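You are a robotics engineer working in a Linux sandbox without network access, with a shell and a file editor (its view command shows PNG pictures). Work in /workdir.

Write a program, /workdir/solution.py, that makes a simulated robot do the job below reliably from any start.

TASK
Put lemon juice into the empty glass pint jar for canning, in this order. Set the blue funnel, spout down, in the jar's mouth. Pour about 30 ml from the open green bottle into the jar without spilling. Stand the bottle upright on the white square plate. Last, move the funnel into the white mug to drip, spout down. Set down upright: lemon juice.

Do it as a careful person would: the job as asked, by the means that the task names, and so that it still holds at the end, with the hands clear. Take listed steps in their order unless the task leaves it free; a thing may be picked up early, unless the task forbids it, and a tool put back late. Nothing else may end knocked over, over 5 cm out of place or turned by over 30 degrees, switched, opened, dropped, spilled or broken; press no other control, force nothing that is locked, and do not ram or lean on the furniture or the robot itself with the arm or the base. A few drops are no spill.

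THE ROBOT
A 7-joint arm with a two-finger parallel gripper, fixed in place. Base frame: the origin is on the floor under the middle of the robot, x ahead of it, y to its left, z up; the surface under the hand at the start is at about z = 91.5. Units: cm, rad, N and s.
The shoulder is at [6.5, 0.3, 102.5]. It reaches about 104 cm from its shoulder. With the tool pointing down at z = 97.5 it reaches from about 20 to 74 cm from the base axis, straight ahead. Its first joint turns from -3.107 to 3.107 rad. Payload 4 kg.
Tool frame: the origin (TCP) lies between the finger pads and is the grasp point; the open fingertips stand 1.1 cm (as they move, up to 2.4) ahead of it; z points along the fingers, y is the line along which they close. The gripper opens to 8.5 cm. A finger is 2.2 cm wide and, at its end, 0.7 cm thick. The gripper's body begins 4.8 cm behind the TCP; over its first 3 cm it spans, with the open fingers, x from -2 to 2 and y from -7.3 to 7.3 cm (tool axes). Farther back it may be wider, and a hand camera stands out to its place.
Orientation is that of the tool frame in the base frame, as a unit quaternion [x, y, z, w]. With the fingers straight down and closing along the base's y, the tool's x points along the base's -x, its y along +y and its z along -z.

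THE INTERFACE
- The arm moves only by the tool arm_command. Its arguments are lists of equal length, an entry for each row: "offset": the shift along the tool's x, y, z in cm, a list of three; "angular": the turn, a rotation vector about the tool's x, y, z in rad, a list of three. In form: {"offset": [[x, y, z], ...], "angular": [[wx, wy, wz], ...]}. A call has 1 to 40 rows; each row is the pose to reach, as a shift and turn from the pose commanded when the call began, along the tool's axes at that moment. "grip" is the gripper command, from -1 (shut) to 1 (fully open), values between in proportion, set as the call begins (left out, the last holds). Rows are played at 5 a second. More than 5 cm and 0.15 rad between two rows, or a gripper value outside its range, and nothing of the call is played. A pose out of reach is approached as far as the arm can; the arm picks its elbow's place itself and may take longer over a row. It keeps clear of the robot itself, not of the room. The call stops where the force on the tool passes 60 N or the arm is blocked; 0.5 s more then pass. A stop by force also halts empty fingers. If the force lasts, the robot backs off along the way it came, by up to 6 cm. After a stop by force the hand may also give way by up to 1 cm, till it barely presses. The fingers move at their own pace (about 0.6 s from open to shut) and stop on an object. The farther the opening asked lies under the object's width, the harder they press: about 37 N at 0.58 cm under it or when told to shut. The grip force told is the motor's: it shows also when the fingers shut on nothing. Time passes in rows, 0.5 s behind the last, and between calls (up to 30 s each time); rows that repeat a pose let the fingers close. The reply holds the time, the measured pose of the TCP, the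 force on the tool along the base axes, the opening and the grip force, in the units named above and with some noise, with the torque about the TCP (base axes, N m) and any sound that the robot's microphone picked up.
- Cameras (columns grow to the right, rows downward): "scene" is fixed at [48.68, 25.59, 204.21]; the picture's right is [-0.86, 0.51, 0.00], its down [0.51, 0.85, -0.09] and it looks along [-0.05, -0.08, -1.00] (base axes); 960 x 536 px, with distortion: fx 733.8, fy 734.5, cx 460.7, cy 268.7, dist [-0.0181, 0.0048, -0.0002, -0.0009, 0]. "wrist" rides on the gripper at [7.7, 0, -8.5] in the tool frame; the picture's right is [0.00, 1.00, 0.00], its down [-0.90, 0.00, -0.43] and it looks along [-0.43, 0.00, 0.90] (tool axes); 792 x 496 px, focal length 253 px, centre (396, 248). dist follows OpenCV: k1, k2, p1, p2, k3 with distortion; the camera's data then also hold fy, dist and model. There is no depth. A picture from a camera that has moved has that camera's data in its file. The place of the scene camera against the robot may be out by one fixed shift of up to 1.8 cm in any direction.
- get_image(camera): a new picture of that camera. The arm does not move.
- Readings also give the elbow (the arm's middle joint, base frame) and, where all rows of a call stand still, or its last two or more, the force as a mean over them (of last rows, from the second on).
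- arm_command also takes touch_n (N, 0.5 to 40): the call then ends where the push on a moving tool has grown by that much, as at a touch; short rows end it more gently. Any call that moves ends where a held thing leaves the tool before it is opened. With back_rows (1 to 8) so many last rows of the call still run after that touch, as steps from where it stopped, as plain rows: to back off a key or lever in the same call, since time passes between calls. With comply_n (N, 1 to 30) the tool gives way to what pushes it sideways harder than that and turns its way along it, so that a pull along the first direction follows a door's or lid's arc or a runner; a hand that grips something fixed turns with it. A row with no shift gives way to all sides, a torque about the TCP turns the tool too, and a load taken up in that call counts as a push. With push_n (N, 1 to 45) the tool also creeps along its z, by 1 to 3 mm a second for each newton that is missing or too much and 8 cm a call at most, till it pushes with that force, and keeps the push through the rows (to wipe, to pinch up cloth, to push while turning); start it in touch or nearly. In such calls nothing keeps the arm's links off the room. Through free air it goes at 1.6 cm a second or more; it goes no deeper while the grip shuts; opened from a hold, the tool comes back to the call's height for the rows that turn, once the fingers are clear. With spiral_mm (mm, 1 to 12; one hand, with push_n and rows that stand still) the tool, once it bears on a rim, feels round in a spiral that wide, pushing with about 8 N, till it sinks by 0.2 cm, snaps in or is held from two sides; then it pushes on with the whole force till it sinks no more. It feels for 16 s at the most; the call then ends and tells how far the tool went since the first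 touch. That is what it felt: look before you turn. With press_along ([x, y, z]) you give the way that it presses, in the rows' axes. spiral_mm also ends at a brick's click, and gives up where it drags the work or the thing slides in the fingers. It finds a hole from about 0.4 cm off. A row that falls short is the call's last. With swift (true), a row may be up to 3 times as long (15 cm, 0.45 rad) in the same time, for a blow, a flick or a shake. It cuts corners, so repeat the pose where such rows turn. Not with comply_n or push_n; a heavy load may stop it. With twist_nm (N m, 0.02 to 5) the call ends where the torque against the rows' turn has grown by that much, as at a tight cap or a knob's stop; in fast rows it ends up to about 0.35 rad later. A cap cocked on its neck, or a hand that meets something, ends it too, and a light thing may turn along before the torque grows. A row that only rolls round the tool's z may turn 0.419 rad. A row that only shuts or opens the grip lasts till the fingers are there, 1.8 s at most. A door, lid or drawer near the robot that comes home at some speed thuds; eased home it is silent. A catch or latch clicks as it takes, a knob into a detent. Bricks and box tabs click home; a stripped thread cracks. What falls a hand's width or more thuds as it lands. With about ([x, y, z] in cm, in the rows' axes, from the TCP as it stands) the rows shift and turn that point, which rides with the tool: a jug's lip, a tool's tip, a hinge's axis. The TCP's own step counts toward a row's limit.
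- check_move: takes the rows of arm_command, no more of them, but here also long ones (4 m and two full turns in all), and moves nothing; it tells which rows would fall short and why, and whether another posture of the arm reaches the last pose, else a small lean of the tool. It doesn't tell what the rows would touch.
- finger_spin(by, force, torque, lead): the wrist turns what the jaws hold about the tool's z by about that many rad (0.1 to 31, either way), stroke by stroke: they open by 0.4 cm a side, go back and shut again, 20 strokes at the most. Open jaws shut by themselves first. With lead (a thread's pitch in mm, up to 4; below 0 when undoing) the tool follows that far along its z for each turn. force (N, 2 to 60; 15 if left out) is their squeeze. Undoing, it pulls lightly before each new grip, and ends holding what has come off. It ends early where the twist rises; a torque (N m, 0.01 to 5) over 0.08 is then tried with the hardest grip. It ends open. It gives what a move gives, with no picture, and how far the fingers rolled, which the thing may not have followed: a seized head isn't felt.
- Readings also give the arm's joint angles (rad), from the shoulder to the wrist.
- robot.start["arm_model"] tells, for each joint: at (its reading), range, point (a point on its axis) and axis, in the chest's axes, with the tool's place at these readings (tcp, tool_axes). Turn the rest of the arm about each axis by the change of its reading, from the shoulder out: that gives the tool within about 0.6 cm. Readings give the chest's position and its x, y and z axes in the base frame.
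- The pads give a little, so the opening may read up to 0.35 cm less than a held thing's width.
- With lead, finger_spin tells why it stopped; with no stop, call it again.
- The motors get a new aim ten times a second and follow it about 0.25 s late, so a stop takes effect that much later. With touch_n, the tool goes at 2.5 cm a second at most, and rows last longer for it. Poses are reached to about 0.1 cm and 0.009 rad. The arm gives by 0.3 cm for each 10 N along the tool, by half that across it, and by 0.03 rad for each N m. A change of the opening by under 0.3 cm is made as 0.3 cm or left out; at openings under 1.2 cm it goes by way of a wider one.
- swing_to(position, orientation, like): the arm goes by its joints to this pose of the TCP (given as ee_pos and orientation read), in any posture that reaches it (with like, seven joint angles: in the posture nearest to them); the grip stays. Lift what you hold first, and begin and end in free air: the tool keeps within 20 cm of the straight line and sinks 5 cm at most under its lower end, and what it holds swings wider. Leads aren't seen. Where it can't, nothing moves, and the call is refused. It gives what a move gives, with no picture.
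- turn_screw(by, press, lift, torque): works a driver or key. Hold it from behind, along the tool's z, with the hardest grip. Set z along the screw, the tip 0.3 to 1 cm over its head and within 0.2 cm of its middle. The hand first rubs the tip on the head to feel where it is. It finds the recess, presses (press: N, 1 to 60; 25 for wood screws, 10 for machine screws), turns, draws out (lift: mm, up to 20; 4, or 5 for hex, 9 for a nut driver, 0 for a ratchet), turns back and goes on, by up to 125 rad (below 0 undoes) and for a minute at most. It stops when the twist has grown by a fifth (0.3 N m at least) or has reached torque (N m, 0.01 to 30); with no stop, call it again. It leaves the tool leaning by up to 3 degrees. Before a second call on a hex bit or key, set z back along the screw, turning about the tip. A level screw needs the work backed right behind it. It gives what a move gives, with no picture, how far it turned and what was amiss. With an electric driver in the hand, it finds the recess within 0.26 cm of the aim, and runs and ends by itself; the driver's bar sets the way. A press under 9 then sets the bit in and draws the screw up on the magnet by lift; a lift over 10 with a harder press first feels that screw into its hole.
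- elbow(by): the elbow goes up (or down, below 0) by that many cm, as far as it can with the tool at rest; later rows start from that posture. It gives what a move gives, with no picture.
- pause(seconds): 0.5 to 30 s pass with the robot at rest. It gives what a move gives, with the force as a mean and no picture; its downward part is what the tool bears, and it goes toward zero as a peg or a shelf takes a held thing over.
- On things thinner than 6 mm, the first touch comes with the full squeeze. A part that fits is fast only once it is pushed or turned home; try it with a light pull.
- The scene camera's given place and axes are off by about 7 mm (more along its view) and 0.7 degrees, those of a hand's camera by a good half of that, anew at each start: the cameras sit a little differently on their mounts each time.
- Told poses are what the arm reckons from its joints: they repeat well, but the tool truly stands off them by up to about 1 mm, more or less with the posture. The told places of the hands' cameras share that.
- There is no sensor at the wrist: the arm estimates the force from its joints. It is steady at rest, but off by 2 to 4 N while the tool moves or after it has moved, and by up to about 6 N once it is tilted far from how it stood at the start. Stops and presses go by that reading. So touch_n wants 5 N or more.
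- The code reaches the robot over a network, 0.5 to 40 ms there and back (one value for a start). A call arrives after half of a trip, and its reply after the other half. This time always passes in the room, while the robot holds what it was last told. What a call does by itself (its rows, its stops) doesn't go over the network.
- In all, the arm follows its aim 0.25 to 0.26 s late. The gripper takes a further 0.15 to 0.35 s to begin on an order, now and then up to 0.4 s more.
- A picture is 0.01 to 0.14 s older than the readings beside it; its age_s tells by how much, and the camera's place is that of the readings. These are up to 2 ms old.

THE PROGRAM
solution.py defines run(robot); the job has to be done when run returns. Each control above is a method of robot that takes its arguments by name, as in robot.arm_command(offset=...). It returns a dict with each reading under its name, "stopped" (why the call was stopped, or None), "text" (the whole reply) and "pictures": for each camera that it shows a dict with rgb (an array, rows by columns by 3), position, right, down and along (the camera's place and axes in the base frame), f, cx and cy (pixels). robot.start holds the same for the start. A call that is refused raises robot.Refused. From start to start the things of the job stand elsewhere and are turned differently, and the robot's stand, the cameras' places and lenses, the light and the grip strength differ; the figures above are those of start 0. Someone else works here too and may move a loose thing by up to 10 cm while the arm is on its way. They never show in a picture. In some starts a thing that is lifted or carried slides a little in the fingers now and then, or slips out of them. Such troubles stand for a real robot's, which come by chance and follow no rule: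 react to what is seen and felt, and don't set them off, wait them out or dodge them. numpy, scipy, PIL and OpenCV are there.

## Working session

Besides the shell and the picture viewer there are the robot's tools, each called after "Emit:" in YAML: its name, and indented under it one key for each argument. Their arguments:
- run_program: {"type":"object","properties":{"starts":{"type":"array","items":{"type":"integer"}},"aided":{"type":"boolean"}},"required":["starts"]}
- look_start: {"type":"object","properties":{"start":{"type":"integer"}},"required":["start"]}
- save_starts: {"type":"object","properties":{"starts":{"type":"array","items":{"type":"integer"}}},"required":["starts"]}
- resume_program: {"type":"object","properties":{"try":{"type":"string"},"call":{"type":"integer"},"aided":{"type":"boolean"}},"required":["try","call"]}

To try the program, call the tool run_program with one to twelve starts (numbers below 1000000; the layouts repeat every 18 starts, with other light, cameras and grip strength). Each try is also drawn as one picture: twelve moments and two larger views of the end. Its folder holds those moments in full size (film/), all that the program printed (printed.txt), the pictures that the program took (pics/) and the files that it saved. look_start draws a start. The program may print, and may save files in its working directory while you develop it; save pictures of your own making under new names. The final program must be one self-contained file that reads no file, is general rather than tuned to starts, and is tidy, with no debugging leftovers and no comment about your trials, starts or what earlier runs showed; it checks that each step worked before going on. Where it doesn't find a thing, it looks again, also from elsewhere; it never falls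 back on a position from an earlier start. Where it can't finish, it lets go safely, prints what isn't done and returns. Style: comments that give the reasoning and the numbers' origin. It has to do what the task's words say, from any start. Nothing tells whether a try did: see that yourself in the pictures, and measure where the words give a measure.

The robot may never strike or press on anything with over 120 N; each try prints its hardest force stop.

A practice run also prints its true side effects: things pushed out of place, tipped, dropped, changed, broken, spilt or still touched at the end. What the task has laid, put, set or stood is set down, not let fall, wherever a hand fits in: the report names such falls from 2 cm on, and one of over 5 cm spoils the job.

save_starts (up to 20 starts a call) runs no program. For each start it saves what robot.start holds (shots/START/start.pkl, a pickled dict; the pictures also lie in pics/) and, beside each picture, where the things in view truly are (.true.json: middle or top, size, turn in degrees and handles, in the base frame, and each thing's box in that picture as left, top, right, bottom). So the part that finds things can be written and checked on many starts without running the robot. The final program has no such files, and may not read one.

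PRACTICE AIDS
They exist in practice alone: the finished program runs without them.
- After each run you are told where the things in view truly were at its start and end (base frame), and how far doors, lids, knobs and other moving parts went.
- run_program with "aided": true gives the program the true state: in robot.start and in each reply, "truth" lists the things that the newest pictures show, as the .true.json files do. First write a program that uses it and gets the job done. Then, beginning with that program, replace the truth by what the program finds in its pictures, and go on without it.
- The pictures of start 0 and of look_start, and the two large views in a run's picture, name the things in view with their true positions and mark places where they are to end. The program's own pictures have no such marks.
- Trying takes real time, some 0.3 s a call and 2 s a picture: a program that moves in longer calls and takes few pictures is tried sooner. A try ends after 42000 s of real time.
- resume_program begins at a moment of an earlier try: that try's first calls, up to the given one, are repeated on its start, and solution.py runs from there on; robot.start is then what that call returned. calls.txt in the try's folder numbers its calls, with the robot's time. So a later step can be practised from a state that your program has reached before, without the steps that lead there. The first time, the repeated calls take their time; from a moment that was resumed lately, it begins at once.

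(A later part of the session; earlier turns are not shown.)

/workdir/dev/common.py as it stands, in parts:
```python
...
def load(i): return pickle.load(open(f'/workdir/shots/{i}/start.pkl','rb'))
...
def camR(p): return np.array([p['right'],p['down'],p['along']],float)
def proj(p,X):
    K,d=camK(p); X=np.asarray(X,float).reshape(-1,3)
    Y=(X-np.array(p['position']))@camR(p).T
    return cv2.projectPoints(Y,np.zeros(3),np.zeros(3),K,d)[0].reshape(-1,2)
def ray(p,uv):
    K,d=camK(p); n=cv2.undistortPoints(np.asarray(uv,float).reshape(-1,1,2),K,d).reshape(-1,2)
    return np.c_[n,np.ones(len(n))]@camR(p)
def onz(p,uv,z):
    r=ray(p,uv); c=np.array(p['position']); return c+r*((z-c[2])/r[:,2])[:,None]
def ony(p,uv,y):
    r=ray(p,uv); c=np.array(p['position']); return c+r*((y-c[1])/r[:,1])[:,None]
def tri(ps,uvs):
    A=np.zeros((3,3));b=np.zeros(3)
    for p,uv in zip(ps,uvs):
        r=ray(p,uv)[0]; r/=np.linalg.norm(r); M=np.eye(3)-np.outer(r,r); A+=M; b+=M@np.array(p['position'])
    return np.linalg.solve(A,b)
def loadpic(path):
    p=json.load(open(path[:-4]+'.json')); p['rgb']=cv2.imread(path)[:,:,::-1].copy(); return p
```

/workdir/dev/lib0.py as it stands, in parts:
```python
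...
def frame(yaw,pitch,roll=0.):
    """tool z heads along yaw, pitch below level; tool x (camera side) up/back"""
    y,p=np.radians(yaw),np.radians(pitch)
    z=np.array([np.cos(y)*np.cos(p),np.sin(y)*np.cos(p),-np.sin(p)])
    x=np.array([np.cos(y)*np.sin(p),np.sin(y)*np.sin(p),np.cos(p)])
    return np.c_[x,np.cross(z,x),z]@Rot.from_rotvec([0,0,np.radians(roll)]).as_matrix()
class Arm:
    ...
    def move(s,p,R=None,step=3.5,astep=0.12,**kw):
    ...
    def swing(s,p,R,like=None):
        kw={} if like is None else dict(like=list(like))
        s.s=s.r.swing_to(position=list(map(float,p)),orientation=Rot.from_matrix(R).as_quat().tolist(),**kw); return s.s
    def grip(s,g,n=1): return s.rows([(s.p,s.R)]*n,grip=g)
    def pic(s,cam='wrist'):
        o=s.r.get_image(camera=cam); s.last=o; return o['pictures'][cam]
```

```bash
cd /workdir/runs/002_start0; ls . pics; head -c 3500 printed.txt | tail -c 2300; cat calls.txt | cut -c1-150 | head -8; cat > /workdir/dev/mont.py <<'EOF'
import sys,cv2,numpy as np
# usage: mont.py out cols scale files...
out,cols,sc=sys.argv[1],int(sys.argv[2]),float(sys.argv[3])
ims=[]
for f in sys.argv[4:]:
    crop=None
    if '@' in f: f,c=f.split('@'); crop=list(map(int,c.split(',')))
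    im=cv2.imread(f)
    if crop: im=im[crop[1]:crop[3],crop[0]:crop[2]]
    im=cv2.resize(im,None,fx=sc,fy=sc,interpolation=cv2.INTER_AREA if sc<1 else cv2.INTER_CUBIC)
    cv2.putText(im,f.split('/')[-1][:-4],(4,14),0,0.45,(0,255,255),1); ims.append(im)
h=max(i.shape[0] for i in ims);w=max(i.shape[1] for i in ims);rows=-(-len(ims)//cols)
M=np.zeros((rows*h,cols*w,3),np.uint8)
for k,i in enumerate(ims): M[k//cols*h:k//cols*h+i.shape[0],k%cols*w:k%cols*w+i.shape[1]]=i
cv2.imwrite(out,M)
EOF
python3 /workdir/dev/mont.py /tmp/m.png 2 1 $(ls pics/*wrist.png | tail -7) $(ls pics/*scene.png | tail -1)
```

```text
.:
calls.txt
film
film.png
pics
printed.txt
solution.py

pics:
000_scene.json
000_scene.png
000_wrist.json
000_wrist.png
003_wrist.json
003_wrist.png
006_wrist.json
006_wrist.png
009_wrist.json
009_wrist.png
012_wrist.json
012_wrist.png
018_wrist.json
018_wrist.png
020_wrist.json
020_wrist.png
022_wrist.json
022_wrist.png
023_scene.json
023_scene.png
025_wrist.json
025_wrist.png
129, 2.054, 2.951]
elbow: [9.81, -2.89, 144.31]
joints allow a turn about the tool's z of: [6.109, 0.0]
chest position: [-0.01, 0.0, 102.49]
chest axes: [[1.0, 0.0, 0.0], [0.0, 1.0, 0.0], [0.0, 0.0, 1.0]]
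dict_keys(['stopped', 'text', 'time', 'ee_pos', 'orientation', 'force', 'ft_torque', 'opening', 'grip_force', 'joint angles', 'elbow', "joints allow a turn about the tool's z of", 'chest position', 'chest axes', 'truth', 'pictures']) dict_keys([])
time: 3.1
ee_pos: [37.04, 2.98, 128.03]
orientation: [0.0, 1.0, 0.001, 0.0]
force: [0.3, 0.2, -0.9]
mean force: [0.32, 0.17, -0.93]
ft_torque: [0.04, 0.07, 0.06]
opening: 8.53
grip_force: 0.0
joint angles: [2.192, -0.126, 1.937, 1.04, 0.131, 2.053, 2.95]
elbow: [9.9, -2.99, 144.3]
chest position: [-0.01, 0.0, 102.49]
chest axes: [[1.0, 0.0, 0.0], [0.0, 1.0, 0.0], [0.0, 0.0, 1.0]]
taken
dict_keys(['stopped', 'text', 'taken', 'truth', 'pictures'])
every row is in reach
time: 17.4
ee_pos: [44.99, -5.04, 121.99]
orientation: [0.907, 0.332, 0.244, -0.088]
force: [0.2, 0.3, -0.6]
ft_torque: [-0.1, -0.04, 0.12]
opening: 8.53
grip_force: 0.0
joint angles: [0.894, -0.122, 1.258, 1.468, -0.344, 1.456, 1.073]
elbow: [3.89, -4.11, 144.32]
chest position: [-0.01, 0.0, 102.49]
chest axes: [[1.0, 0.0, 0.0], [0.0, 1.0, 0.0], [0.0, 0.0, 1.0]]
time: 19.4
ee_pos: [47.06, 2.05, 112.01]
orientation: [0.692, 0.482, 0.44, -0.309]
force: [-0.6, 2.5, -1.0]
ft_torque: [-0.14, -0.12, -0.17]
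opening: 8.53
grip_force: 0.2
joint angles: [1.585, -0.709, 1.749, 1.855, -0.501, 1.061, 1.717]
elbow: [7.69, -26.89, 134.81]
joints allow a turn about the tool's z of: [5.236, -2.967]
chest position: [-0.01, 0.0, 102.49]
chest axes: [[1.0, 0.0, 0.0], [0.0, 1.0, 0.0], [0.0, 0.0, 1.0]]
time: 20.6
ee_pos: [49.95, 8.07, 111.95]
orientation: [0.605, 0.423, 0.552, -0.388]
force: [2.1, 2.4, -1.9]
ft_torque: [0.25, -0.21, 0.09]
opening: 8.53
grip_force: 0.1
joint angles: [1.738, -1.03, 1.723, 2.009, -0.689, 0.764, 1.974]
elbow: [13.19, -35.0, 124.69]
joints allow a turn about the tool's z of: [5.411, -2.793]
chest position: [0.0, 0.0, 102.49]
chest axes: [[1.0, 0.0, -0.0001], [0.0, 1.0, 0.0], [0.0001, 0.0, 1.0]]
time: 22.9
ee_pos: [47.03, -8.01, 106.11]
orientation: [0.605, 0.423, 0.553, -0.387]
force: [2.0, 2.6, -1.5]
ft_torque: [0.08, -0.16, 0.1]
opening: 8.53
1 1.6 s arm_command
2 3.1 s pause
3 3.2 s get_image
4 5.3 s arm_command
5 5.3 s get_image
6 6.4 s arm_command
7 7.9 s arm_command
8 7.9 s get_image
```

View /tmp/m.png

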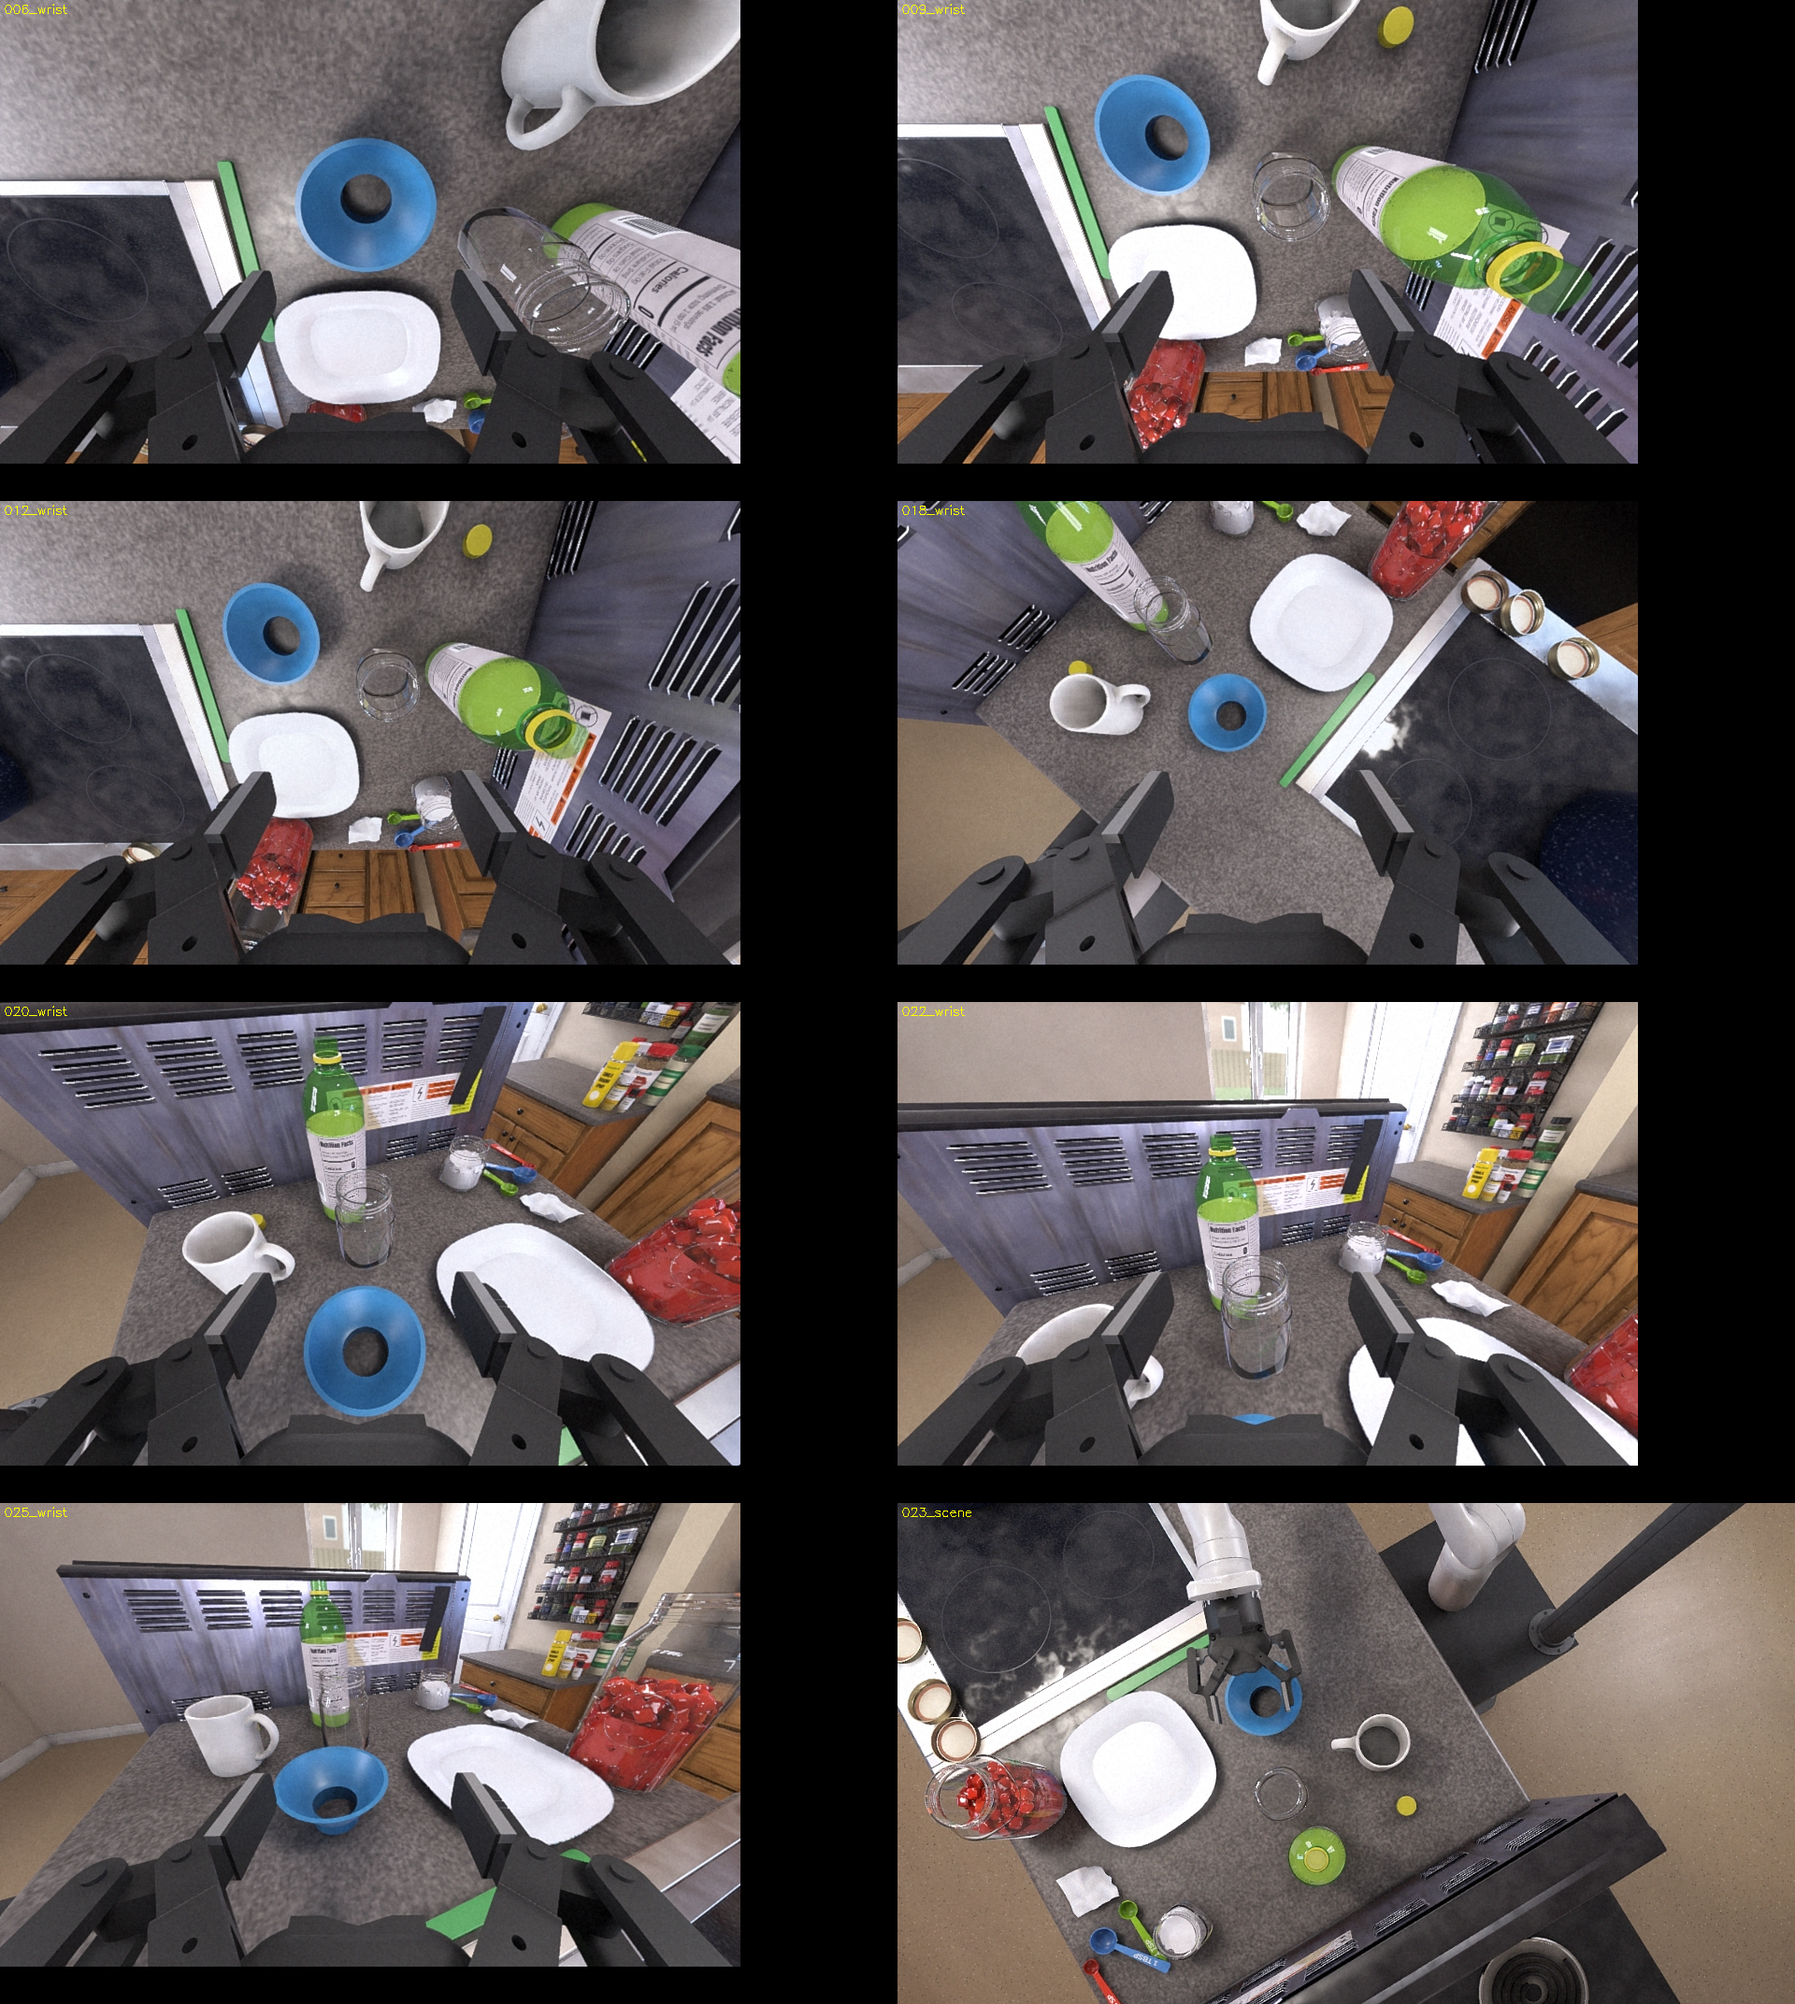

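```bash
cd /workdir/runs/002_start0; python3 /workdir/dev/mont.py /tmp/m.png 3 4 pics/022_wrist.png@290,130,430,410 pics/025_wrist.png@285,75,425,360  pics/009_wrist.png@360,100,500,380; head -1 printed.txt | cut -c1-600
```

```text
[{"name": "canning funnel", "centre": [47.7, 4.5, 94.4], "size": [11.6, 11.3, 5.8], "yaw": 11.0, "tilt": 0, "foot_top_z": [91.5, 97.3]}, {"name": "pint jar", "centre": [52.8, 18.7, 97.9], "size": [7.6, 7.6, 12.8], "yaw": -180.0, "tilt": 0, "foot_top_z": [91.5, 104.3]}, {"name": "lemon juice bottle", "centre": [52.5, 29.0, 103.7], "size": [7.8, 7.8, 24.4], "yaw": 20.0, "tilt": 0, "foot_top_z": [91.5, 115.8]}, {"name": "square plate", "centre": [70.3, 3.3, 92.6], "size": [22.4, 22.4, 2.2], "yaw": -86.0, "tilt": 0, "foot_top_z": [91.5, 93.7]}, {"name": "mug", "centre": [37.5, 18.9, 96.2], "size":
```

View /tmp/m.png

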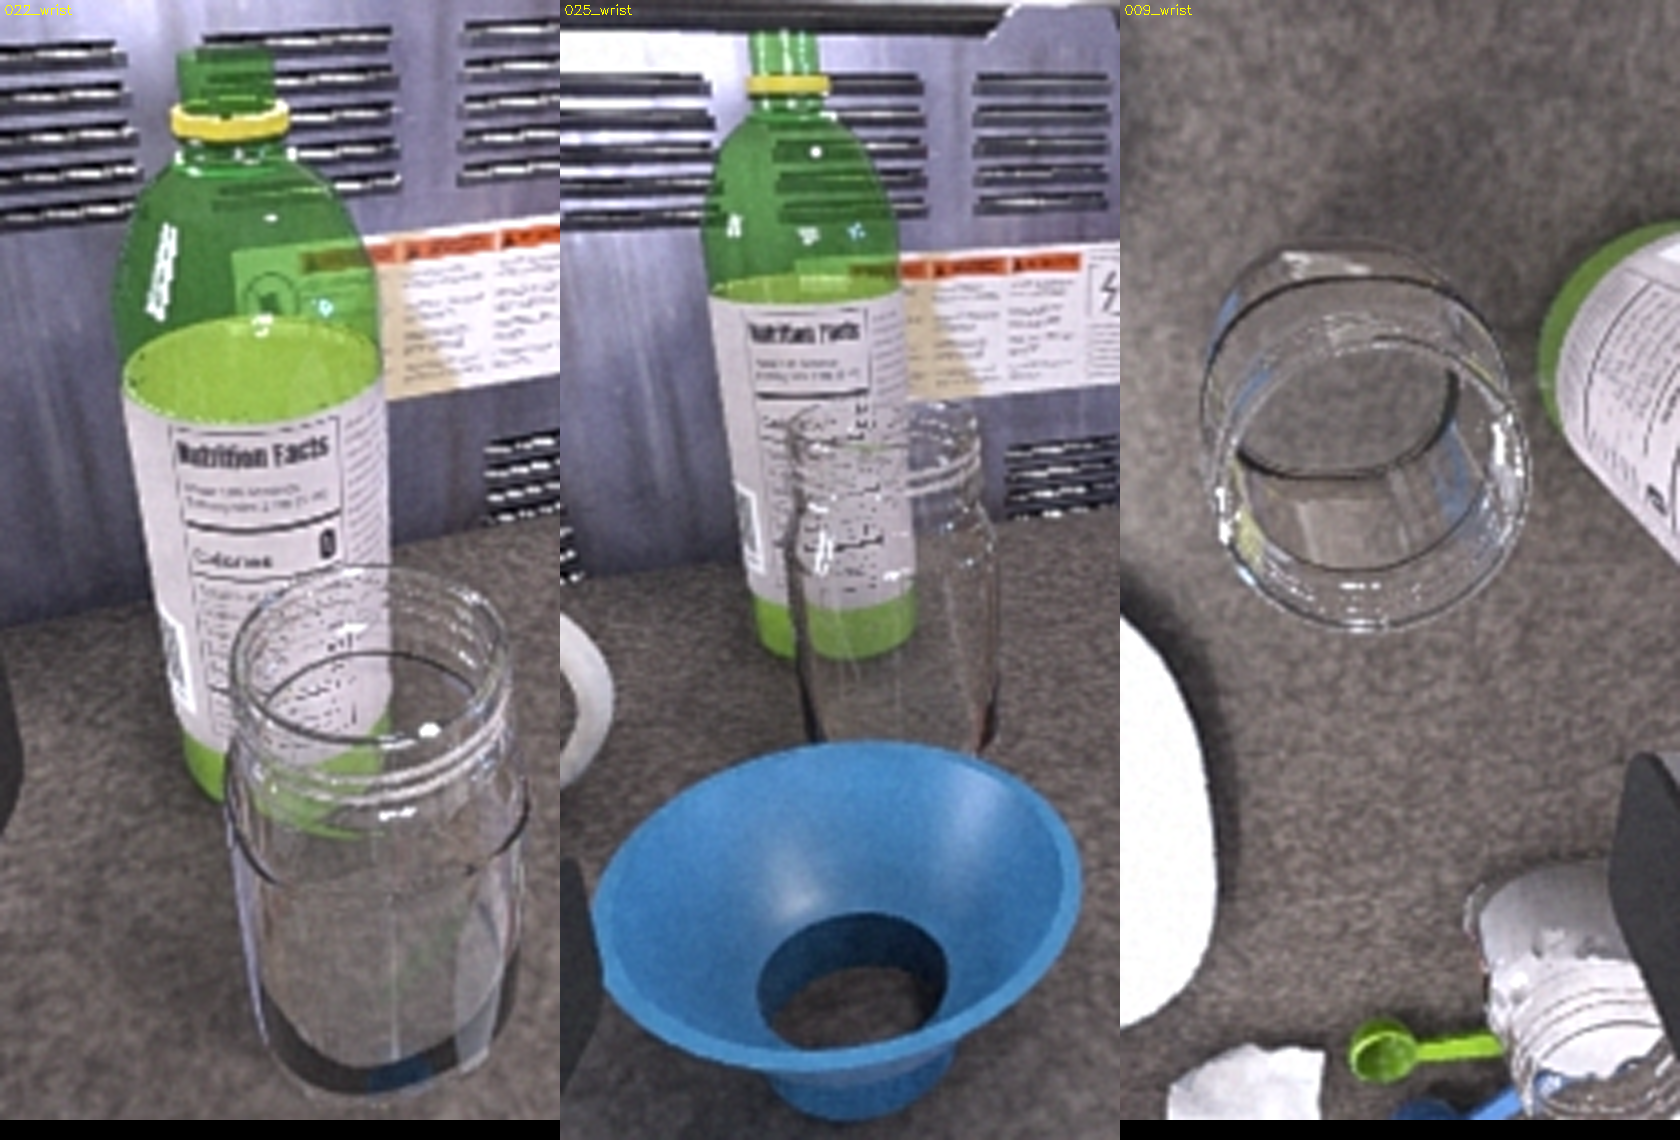

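```bash
cd /workdir/dev; cat > prof.py <<'EOF'
from common import *
D='/workdir/runs/002_start0/pics/'
def rz(p,uv,ax):
    r=ray(p,uv); c=np.array(p['position']); d=np.array(ax)-c[:2]
    t=(r[:,:2]@d)/(r[:,:2]**2).sum(1); X=c+r*t[:,None]
    e=X[:,:2]-ax; s=np.sign(r[:,0]*e[:,1]-r[:,1]*e[:,0])
    return np.c_[s*np.linalg.norm(e,axis=1),X[:,2]-91.5].round(2)
p=loadpic(D+'022_wrist.png')
f=lambda L,x0,y0,ox:(np.array(L,float)-[ox,0]+.5)/4-.5+[x0,y0]
print(rz(p,f([[177,55],[272,50],[180,100],[275,97],[171,120],[290,118],[182,145],[280,140],[170,165],[298,160],[145,195],[335,195],[122,245],[362,240],[112,300],[378,295],[124,390],[384,375],[178,720],[392,690]],290,130,0),[52.5,29.0]))
p=loadpic(D+'025_wrist.png')
print(rz(p,f([[750,33],[817,33],[752,72],[819,72],[747,84],[831,84],[752,104],[820,104],[735,130],[845,130],[714,175],[875,175],[703,230],[895,230],[708,297],[902,293],[753,600],[915,585],[760,640],[915,630]],285,75,560),[52.5,29.0]))
print('jar',rz(p,f([[790,420],[978,415],[795,470],[980,465],[787,545],[1000,535],[800,700],[998,700]],285,75,560),[52.8,18.7]))
print('fun',rz(p,f([[594,920],[1082,880],[770,1075],[955,1045],[785,1095],[945,1075]],285,75,560),[47.7,4.5]))
# overlay circles
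def circ(c,r,z): t=np.linspace(0,2*np.pi,60); return np.c_[c[0]+r*np.cos(t),c[1]+r*np.sin(t),np.full(60,z)]
out=[]
for n,box in [('006',(300,130,480,310)),('020',(310,290,490,470)),('025',(270,220,450,400))]:
    p=loadpic(D+n+'_wrist.png'); im=cv2.resize(p['rgb'][box[1]:box[3],box[0]:box[2],::-1],None,fx=3,fy=3,interpolation=cv2.INTER_CUBIC)
    for r,z in [(5.65,5.8),(5.25,5.8),(2.3,2.0),(2.3,0),(2.6,0)]:
        for u in (proj(p,circ((47.7,4.5),r,91.5+z))-box[:2]+.5)*3-.5: cv2.circle(im,tuple(np.round(u).astype(int)),1,(0,0,255),-1)
    out.append(im)
cv2.imwrite('/tmp/m.png',np.hstack(out))
EOF
python3 prof.py
```

```text
[[ 1.71 24.83]
 [-0.72 24.87]
 [ 1.77 23.73]
 [-0.71 23.7 ]
 [ 2.07 23.24]
 [-1.07 23.15]
 [ 1.87 22.59]
 [-0.75 22.58]
 [ 2.25 22.09]
 [-1.2  22.04]
 [ 3.01 21.36]
 [-2.17 21.05]
 [ 3.81 20.07]
 [-2.88 19.76]
 [ 4.32 18.57]
 [-3.29 18.1 ]
 [ 4.42 15.8 ]
 [-3.39 15.51]
 [ 4.54  2.69]
 [-3.35  2.59]]
[[ 1.69 24.89]
 [-0.73 24.9 ]
 [ 1.77 23.67]
 [-0.68 23.67]
 [ 2.   23.29]
 [-1.09 23.29]
 [ 1.91 22.65]
 [-0.62 22.64]
 [ 2.64 21.8 ]
 [-1.49 21.77]
 [ 3.63 20.31]
 [-2.53 20.22]
 [ 4.33 18.41]
 [-3.2  18.23]
 [ 4.5  15.95]
 [-3.35 15.84]
 [ 4.44  2.51]
 [-3.24  2.57]
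 [ 4.38  0.38]
 [-3.12  0.14]]
jar [[ 3.54 13.5 ]
 [-2.86 13.42]
 [ 3.56 11.77]
 [-2.9  11.66]
 [ 4.14  9.07]
 [-3.59  9.04]
 [ 4.36  2.65]
 [-3.46  1.99]]
fun [[ 6.19  7.19]
 [-5.6   6.19]
 [ 3.02 -0.41]
 [-2.22 -0.6 ]
 [ 2.72 -1.43]
 [-1.89 -1.89]]
```

View /tmp/m.png

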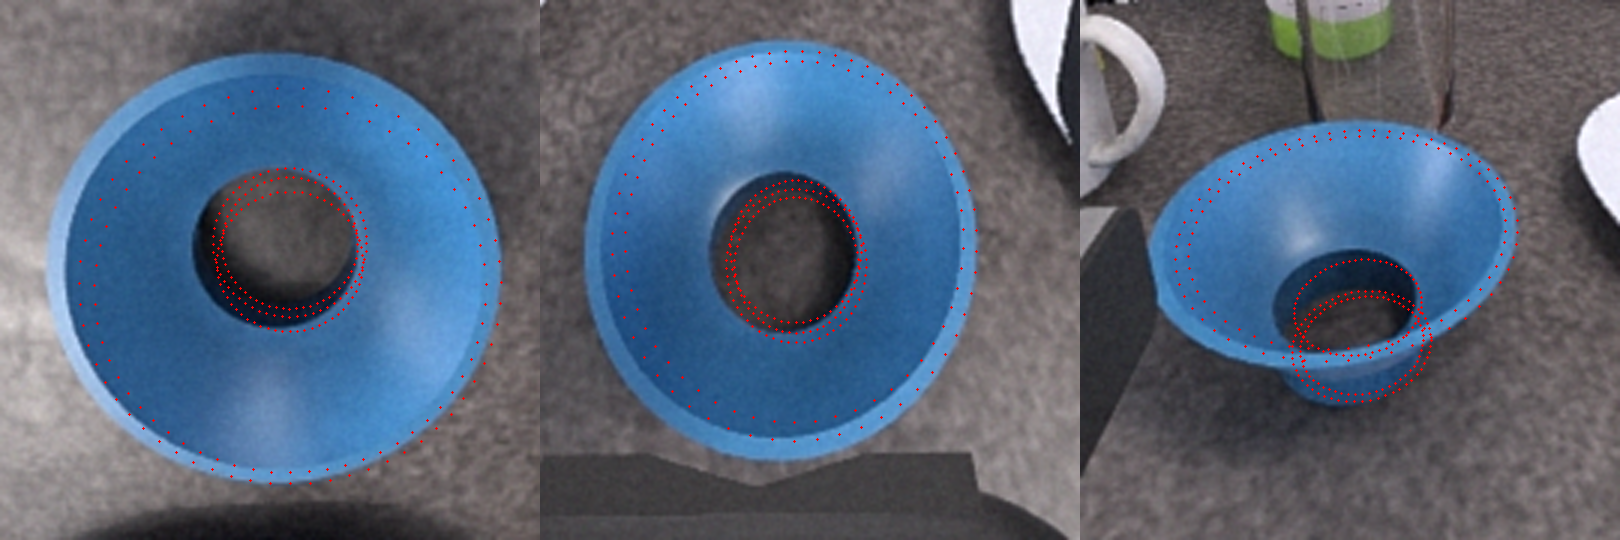

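```bash
cd /workdir/dev; cat > cal.py <<'EOF'
from common import *
from scipy.optimize import least_squares
from scipy.ndimage import map_coordinates, gaussian_filter
import sys,glob
np.set_printoptions(precision=3,suppress=True,linewidth=160)
D='/workdir/runs/002_start0/pics/'
def blue(p):
    f=p['rgb'].astype(np.float32); return (f[...,2]-f[...,0])/(f[...,2]+f[...,0]+20)
def corr(p,c):
    q=dict(p); R=camR(p); q['position']=np.array(p['position'])+c[:3]@R
    R2=Rot.from_rotvec(c[3:]).as_matrix().T@R; q['right'],q['down'],q['along']=R2; return q
def circ(c,r,z,n=120): t=np.linspace(0,2*np.pi,n,endpoint=False); return np.c_[c[0]+r*np.cos(t),c[1]+r*np.sin(t),np.full(n,z)]
def edges(p,c,r,z,w):
    u=proj(p,circ(c,r,z)); t=np.roll(u,-1,0)-np.roll(u,1,0); n=np.c_[t[:,1],-t[:,0]]; n/=np.linalg.norm(n,axis=1)[:,None]
    n*=np.sign(((u-u.mean(0))*n).sum()); s=np.arange(-w,w+.01,.25)
    f=p['rgb'].astype(np.float32); B=gaussian_filter(f[...,2]-f[...,0],.6)
    P=u[:,None]+n[:,None]*s[None,:,None]; v=map_coordinates(B,[P[...,1],P[...,0]],order=1)
    g=v[:,:-8]-v[:,8:]; k=g.argmax(1); ok=(g.max(1)>25)
    wgt=np.clip(g-0.6*g.max(1)[:,None],0,None); ss=(wgt*s[4:-4]).sum(1)/(wgt.sum(1)+1e-9)
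    return (u+n*ss[:,None])[ok]
ps=[loadpic(D+n+'_wrist.png') for n in ['003','006','009','012','018','020','025']]
x=np.r_[np.zeros(6),47.7,4.5,5.8,97.3]
for w in (14,5,4):
    E=[edges(corr(p,x[:6]),x[6:8],x[8],x[9],w) for p in ps]
    def res(x):
        o=[]
        for p,e in zip(ps,E):
            q=corr(p,x[:6]); X=onz(q,e,x[9]); d=X[:,:2]-x[6:8]; d*=(x[8]/np.linalg.norm(d,axis=1))[:,None]
            o.append((np.linalg.norm(X[:,:2]-x[6:8],axis=1)-x[8])*253/np.linalg.norm(X-q['position'],axis=1))
        return np.concatenate(o)
    r=least_squares(res,x,loss='cauchy',f_scale=.4); x=r.x
    print(x,np.degrees(x[3:6]),np.median(abs(r.fun)),len(r.fun))
print(np.sqrt(np.diag(np.linalg.inv(r.jac.T@r.jac)))*.3)
np.save('cal0.npy',x[:6])
out=[]
for n,box in [('006',(300,130,480,310)),('020',(310,290,490,470)),('025',(270,220,450,400))]:
    p=corr(loadpic(D+n+'_wrist.png'),x[:6]); im=cv2.resize(p['rgb'][box[1]:box[3],box[0]:box[2],::-1],None,fx=3,fy=3,interpolation=cv2.INTER_CUBIC)
    for r,z in [(x[8],x[9]-91.5),(5.45,x[9]-91.5),(2.45,1.9),(2.35,0),(2.65,0)]:
        for u in (proj(p,circ(x[6:8],r,91.5+z,50))-box[:2]+.5)*3-.5: cv2.circle(im,tuple(np.round(u).astype(int)),1,(0,0,255),-1)
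    out.append(im)
cv2.imwrite('/tmp/m.png',np.hstack(out))
EOF
python3 cal.py
```

```text
[ 0.344  0.216  0.533 -0.003  0.003  0.004 47.653  4.494  5.93  97.243] [-0.198  0.183  0.221] 0.20181659397454538 840
[ 0.35   0.217  0.527 -0.003  0.003  0.004 47.653  4.497  5.931 97.243] [-0.195  0.174  0.229] 0.1900869467153051 840
[ 0.35   0.217  0.526 -0.003  0.003  0.004 47.653  4.497  5.931 97.243] [-0.195  0.174  0.23 ] 0.19046060132616915 840
[0.01  0.011 0.012 0.    0.    0.    0.006 0.006 0.003 0.008]
```

View /tmp/m.png

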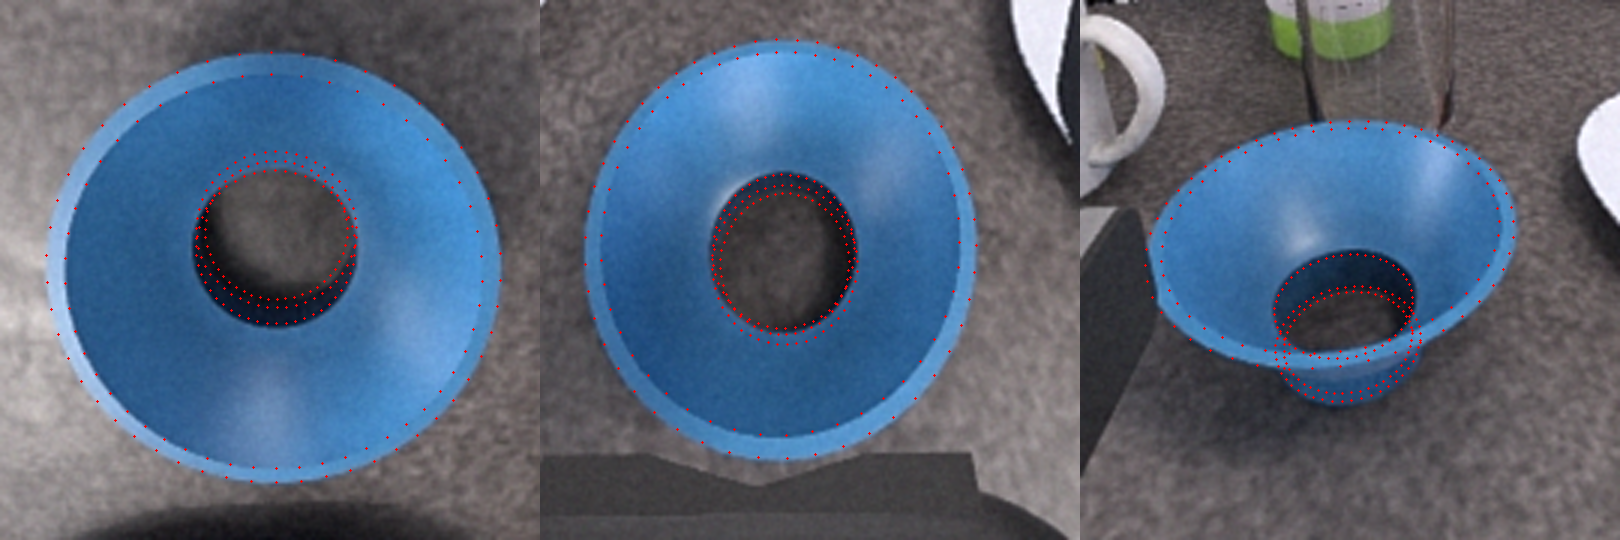

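```bash
cd /workdir/dev; cat >> common.py <<'EOF'
np.set_printoptions(precision=3,suppress=True,linewidth=160)
def corr(p,c):
    q=dict(p); R=camR(p); q['position']=np.array(p['position'])+c[:3]@R
    R2=Rot.from_rotvec(c[3:]).as_matrix().T@R; q['right'],q['down'],q['along']=R2; return q
def circ(c,r,z,n=120): t=np.linspace(0,2*np.pi,n,endpoint=False); return np.c_[c[0]+r*np.cos(t),c[1]+r*np.sin(t),np.full(n,z)]
def rz(p,uv,ax):
    r=ray(p,uv); c=np.array(p['position']); d=np.array(ax)-c[:2]
    t=(r[:,:2]@d)/(r[:,:2]**2).sum(1); X=c+r*t[:,None]
    e=X[:,:2]-ax; s=np.sign(r[:,0]*e[:,1]-r[:,1]*e[:,0])
    return np.c_[s*np.linalg.norm(e,axis=1),X[:,2]-91.5].round(2)
def overlay(p,ctr,half,pts,size=540):
    u=proj(p,ctr)[0]; x0,y0=int(u[0]-half),int(u[1]-half); s=size/(2*half)
    im=cv2.warpAffine(p['rgb'][...,::-1].copy(),np.array([[s,0,-s*(x0-.5)-.5],[0,s,-s*(y0-.5)-.5]]),(size,size),flags=cv2.INTER_CUBIC)
    for P in pts:
        for u in (proj(p,P)-[x0,y0]+.5)*s-.5: cv2.circle(im,tuple(np.round(u).astype(int)),1,(0,0,255),-1)
    return im
EOF
cat > prof.py <<'EOF'
from common import *
D='/workdir/runs/002_start0/pics/'; c=np.load('cal0.npy')
L=lambda n:corr(loadpic(D+n+'_wrist.png'),c)
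f=lambda L,x0,y0,ox:(np.array(L,float)-[ox,0]+.5)/4-.5+[x0,y0]
print(rz(L('022'),f([[177,55],[272,50],[180,100],[275,97],[171,120],[290,118],[182,145],[280,140],[170,165],[298,160],[145,195],[335,195],[122,245],[362,240],[112,300],[378,295],[124,390],[384,375],[178,720],[392,690]],290,130,0),[52.5,29.0]).reshape(-1,4))
print(rz(L('025'),f([[750,33],[817,33],[752,72],[819,72],[747,84],[831,84],[752,104],[820,104],[735,130],[845,130],[714,175],[875,175],[703,230],[895,230],[708,297],[902,293],[753,600],[915,585],[760,640],[915,630]],285,75,560),[52.5,29.0]).reshape(-1,4))
k=1920/1820
print('wall top',tri([L('022'),L('025')],[[1408*k-960,1115*k-1072],[465*k,1595*k-1608]]), 'base',onz(L('018'),[[990*k-960,718*k-536]],91.5),onz(L('012'),[[557*k,560*k-536],[520*k,730*k-536]],91.5))
print(ony(L('022'),[[1408*k-960,1115*k-1072],[1425*k-960,1128*k-1072],[1000*k-960,1120*k-1072],[1000*k-960,1145*k-1072]],40))
J=(52.8,18.7);M=(37.5-1.9*np.cos(np.radians(-30)),18.9-1.9*np.sin(np.radians(-30)));B=(52.5,29)
a=[overlay(L(n),[*J,104],h,[circ(J,3.0,104.3,30),circ(J,3.25,104.3,30)]) for n,h in [('006',80),('009',60),('022',50)]]
b=[overlay(L('018'),[*M,100],70,[circ(M,3.9,101,30),circ(M,3.45,101,30)]),overlay(L('020'),[*M,100],70,[circ(M,3.9,101,30),circ(M,3.45,101,30)]),overlay(L('009'),[*B,114],90,[circ(B,1.55,114.2,30),circ(B,1.55,114.7,30),circ(B,1.22,115.85,30)])]
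cv2.imwrite('/tmp/m.png',np.vstack([np.hstack(a),np.hstack(b)]))
EOF
python3 prof.py
```

```text
[[ 1.17 24.32 -1.24 24.36]
 [ 1.24 23.23 -1.22 23.21]
 [ 1.53 22.75 -1.57 22.66]
 [ 1.33 22.1  -1.26 22.1 ]
 [ 1.71 21.6  -1.71 21.56]
 [ 2.47 20.87 -2.66 20.59]
 [ 3.27 19.6  -3.36 19.31]
 [ 3.78 18.1  -3.76 17.67]
 [ 3.89 15.34 -3.86 15.1 ]
 [ 4.04  2.28 -3.79  2.27]]
[[ 1.07 24.29 -1.34 24.29]
 [ 1.15 23.08 -1.29 23.08]
 [ 1.38 22.7  -1.69 22.69]
 [ 1.29 22.06 -1.22 22.05]
 [ 2.02 21.22 -2.08 21.18]
 [ 3.01 19.74 -3.12 19.64]
 [ 3.7  17.85 -3.77 17.66]
 [ 3.89 15.4  -3.92 15.28]
 [ 3.86  2.   -3.78  2.09]
 [ 3.81 -0.12 -3.66 -0.34]]
wall top [ 92.945  47.531 118.506] base [[20.062 40.047 91.5  ]] [[37.9   39.883 91.5  ]
 [61.293 41.325 91.5  ]]
[[ 85.548  40.    118.627]
 [ 90.359  40.    116.407]
 [ 28.673  40.    118.952]
 [ 27.487  40.    116.479]]
```

View /tmp/m.png

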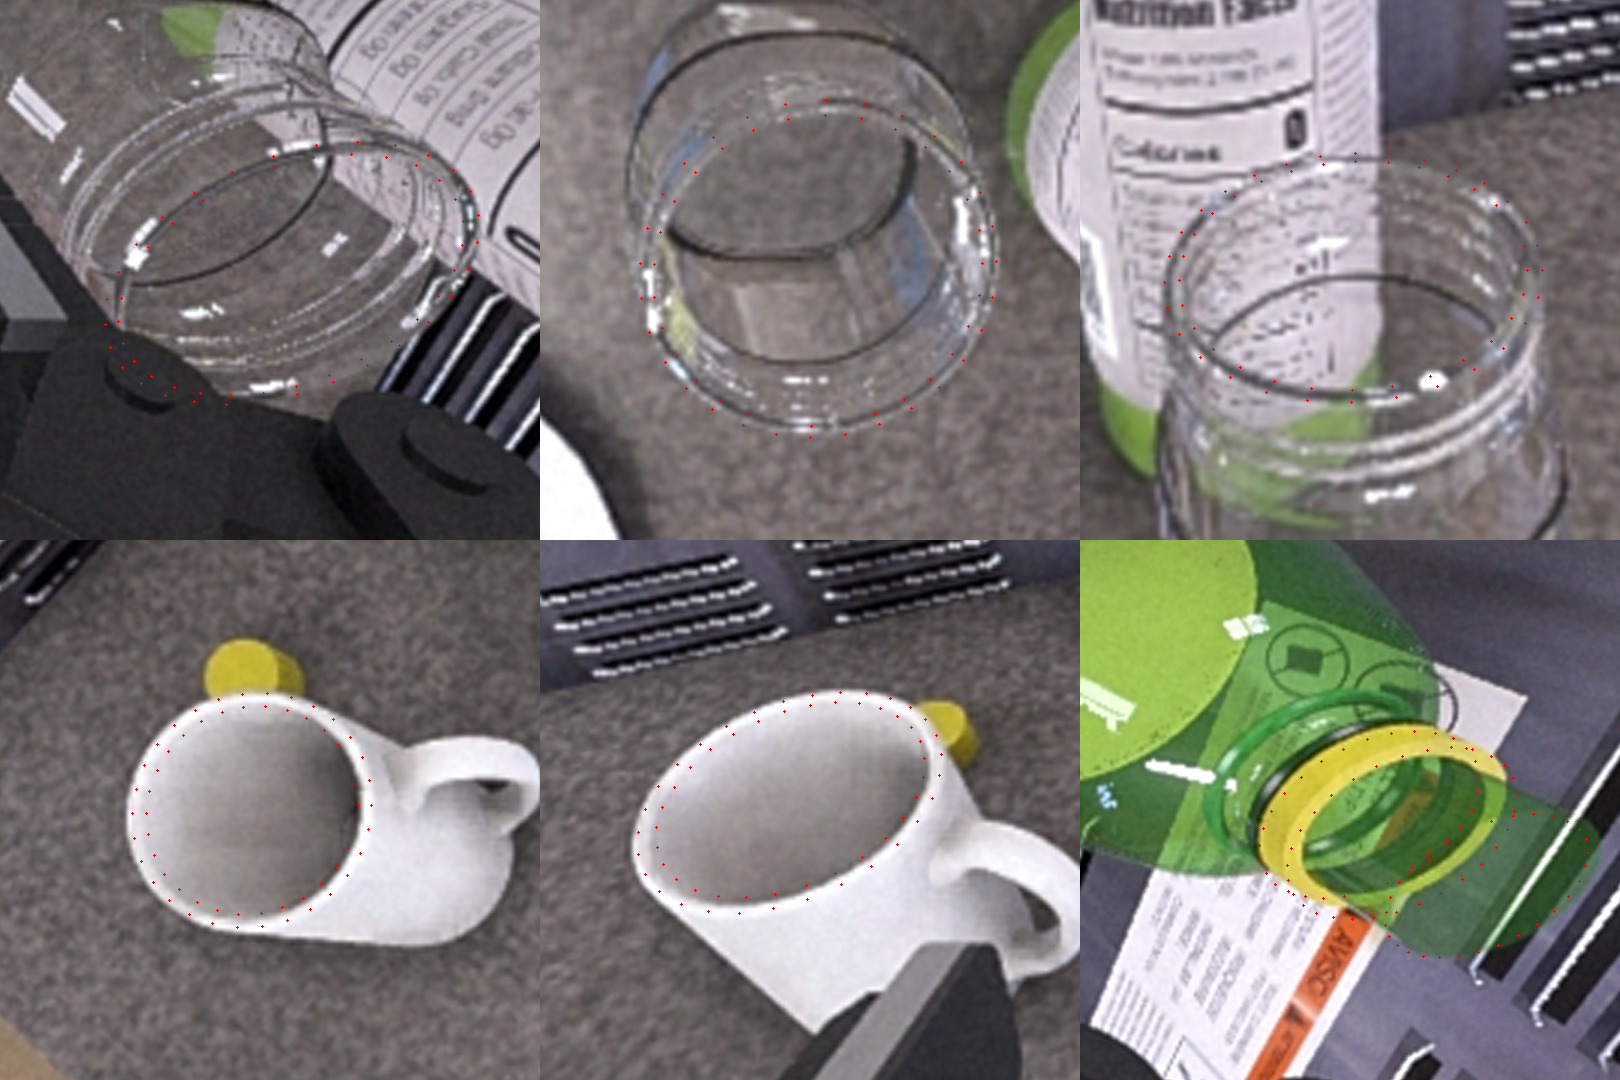

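```bash
cd /workdir/dev; cat > kin.py <<'EOF'
class Kin:
    def __init__(s,start):
        m=start['arm_model']; A=np.array(start['chest axes']).T; c=np.array(start['chest position'])
        s.q0=np.array(m['at']); s.rng=np.array(m['range']); s.pt=np.array(m['point'])@A.T+c; s.ax=np.array(m['axis'])@A.T
        s.ax/=np.linalg.norm(s.ax,axis=1)[:,None]
        s.tcp=A@np.array(m['tcp'])+c; s.R0=A@np.array(m['tool_axes']).T
        s.K=np.array([[[0,-a[2],a[1]],[a[2],0,-a[0]],[-a[1],a[0],0]] for a in s.ax]); s.K2=s.K@s.K
    def fk(s,q):
        R=np.eye(3);t=np.zeros(3);P=np.zeros((7,3));W=np.zeros((7,3)); d=q-s.q0
        E=np.eye(3)+np.sin(d)[:,None,None]*s.K+(1-np.cos(d))[:,None,None]*s.K2
        for i in range(7):
            P[i]=R@s.pt[i]+t; W[i]=R@s.ax[i]; R=R@E[i]; t=P[i]-R@s.pt[i]
        return R@s.tcp+t,R@s.R0,P,W
EOF
cat > e2.py <<'EOF'
def T(o): return {t['name']:t for t in o['truth']}
def wallgrip(az,tilt=38.):
    """hand leans out along az; z down the wall; y = wall normal"""
    u=np.array([np.cos(np.radians(az)),np.sin(np.radians(az)),0]); t=np.radians(tilt); up=np.array([0,0,1.])
    z=-(u*np.sin(t)+up*np.cos(t)); y=u*np.cos(t)-up*np.sin(t)
    return u,np.c_[np.cross(y,z),y,z]
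def show(a,tag):
    o=a.s; print(tag,o['time'],o['ee_pos'],o['force'],o.get('mean force'),o['ft_torque'],o['opening'],o['grip_force'],o['joint angles'])
def tr(a,*names):
    a.pic('scene'); t=T(a.last)
    for n in names: print('   ',n,{k:v for k,v in t.get(n,{}).items() if k not in('name','size')})
def run(robot):
    a=Arm(robot); t=T(robot.start)
    F=np.array(t['canning funnel']['centre']);J=np.array(t['pint jar']['centre']);B=np.array(t['lemon juice bottle']['centre'])
    u,R=wallgrip(-100)
    if R[0,0]>0: R=R@np.diag([-1,-1,1])
    g=np.r_[F[:2],91.5+5.75]+u*5.69+R[:,2]*0.7
    a.move([g[0],g[1],122],grip=-0.3); a.move(g-R[:,2]*8,R); show(a,'pre'); a.pic()
    a.move(g,step=1.5); a.pic(); a.grip(-1,3); show(a,'grip'); a.pic(); tr(a,'canning funnel')
    a.move(g+[0,0,18],step=2); show(a,'lift'); a.pic(); tr(a,'canning funnel')
    g2=g+np.r_[J[:2]-F[:2],0]
    a.move(g2+[0,0,18]); a.move(g2+[0,0,14]); a.pic(); show(a,'over')
    a.move(g2+[0,0,9.8],step=.4,touch_n=5); show(a,'in'); print(a.p-g2); a.pic(); tr(a,'canning funnel','pint jar')
    a.grip(-0.6,3); a.move(a.p-R[:,2]*5,step=1); a.pic(); tr(a,'canning funnel','pint jar')
    a.move(a.p+[0,0,8],grip=1)
    R=frame(70,12); g=np.r_[B[:2],91.5+14]
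    a.swing(g-R[:,2]*14+[0,0,8],R); show(a,'sw'); a.pic(); a.move(g-R[:,2]*9); a.pic(); a.pic('scene')
    a.move(g,step=1.5,touch_n=8); a.pic(); a.s=robot.pause(seconds=3); show(a,'at')
    a.grip(0.6,4); show(a,'grip'); a.pic(); tr(a,'lemon juice bottle')
    a.move(g+[0,0,5],step=1); a.s=robot.pause(seconds=3); show(a,'lift'); a.pic(); tr(a,'lemon juice bottle')
    a.move(np.r_[J[0]+12,J[1],91.5+18],frame(90,12),step=1.5,astep=.06); a.s=robot.pause(seconds=3); show(a,'near'); a.pic(); tr(a,'lemon juice bottle')
EOF
cat lib0.py e2.py > ../solution.py
```

```text
(no output)
```

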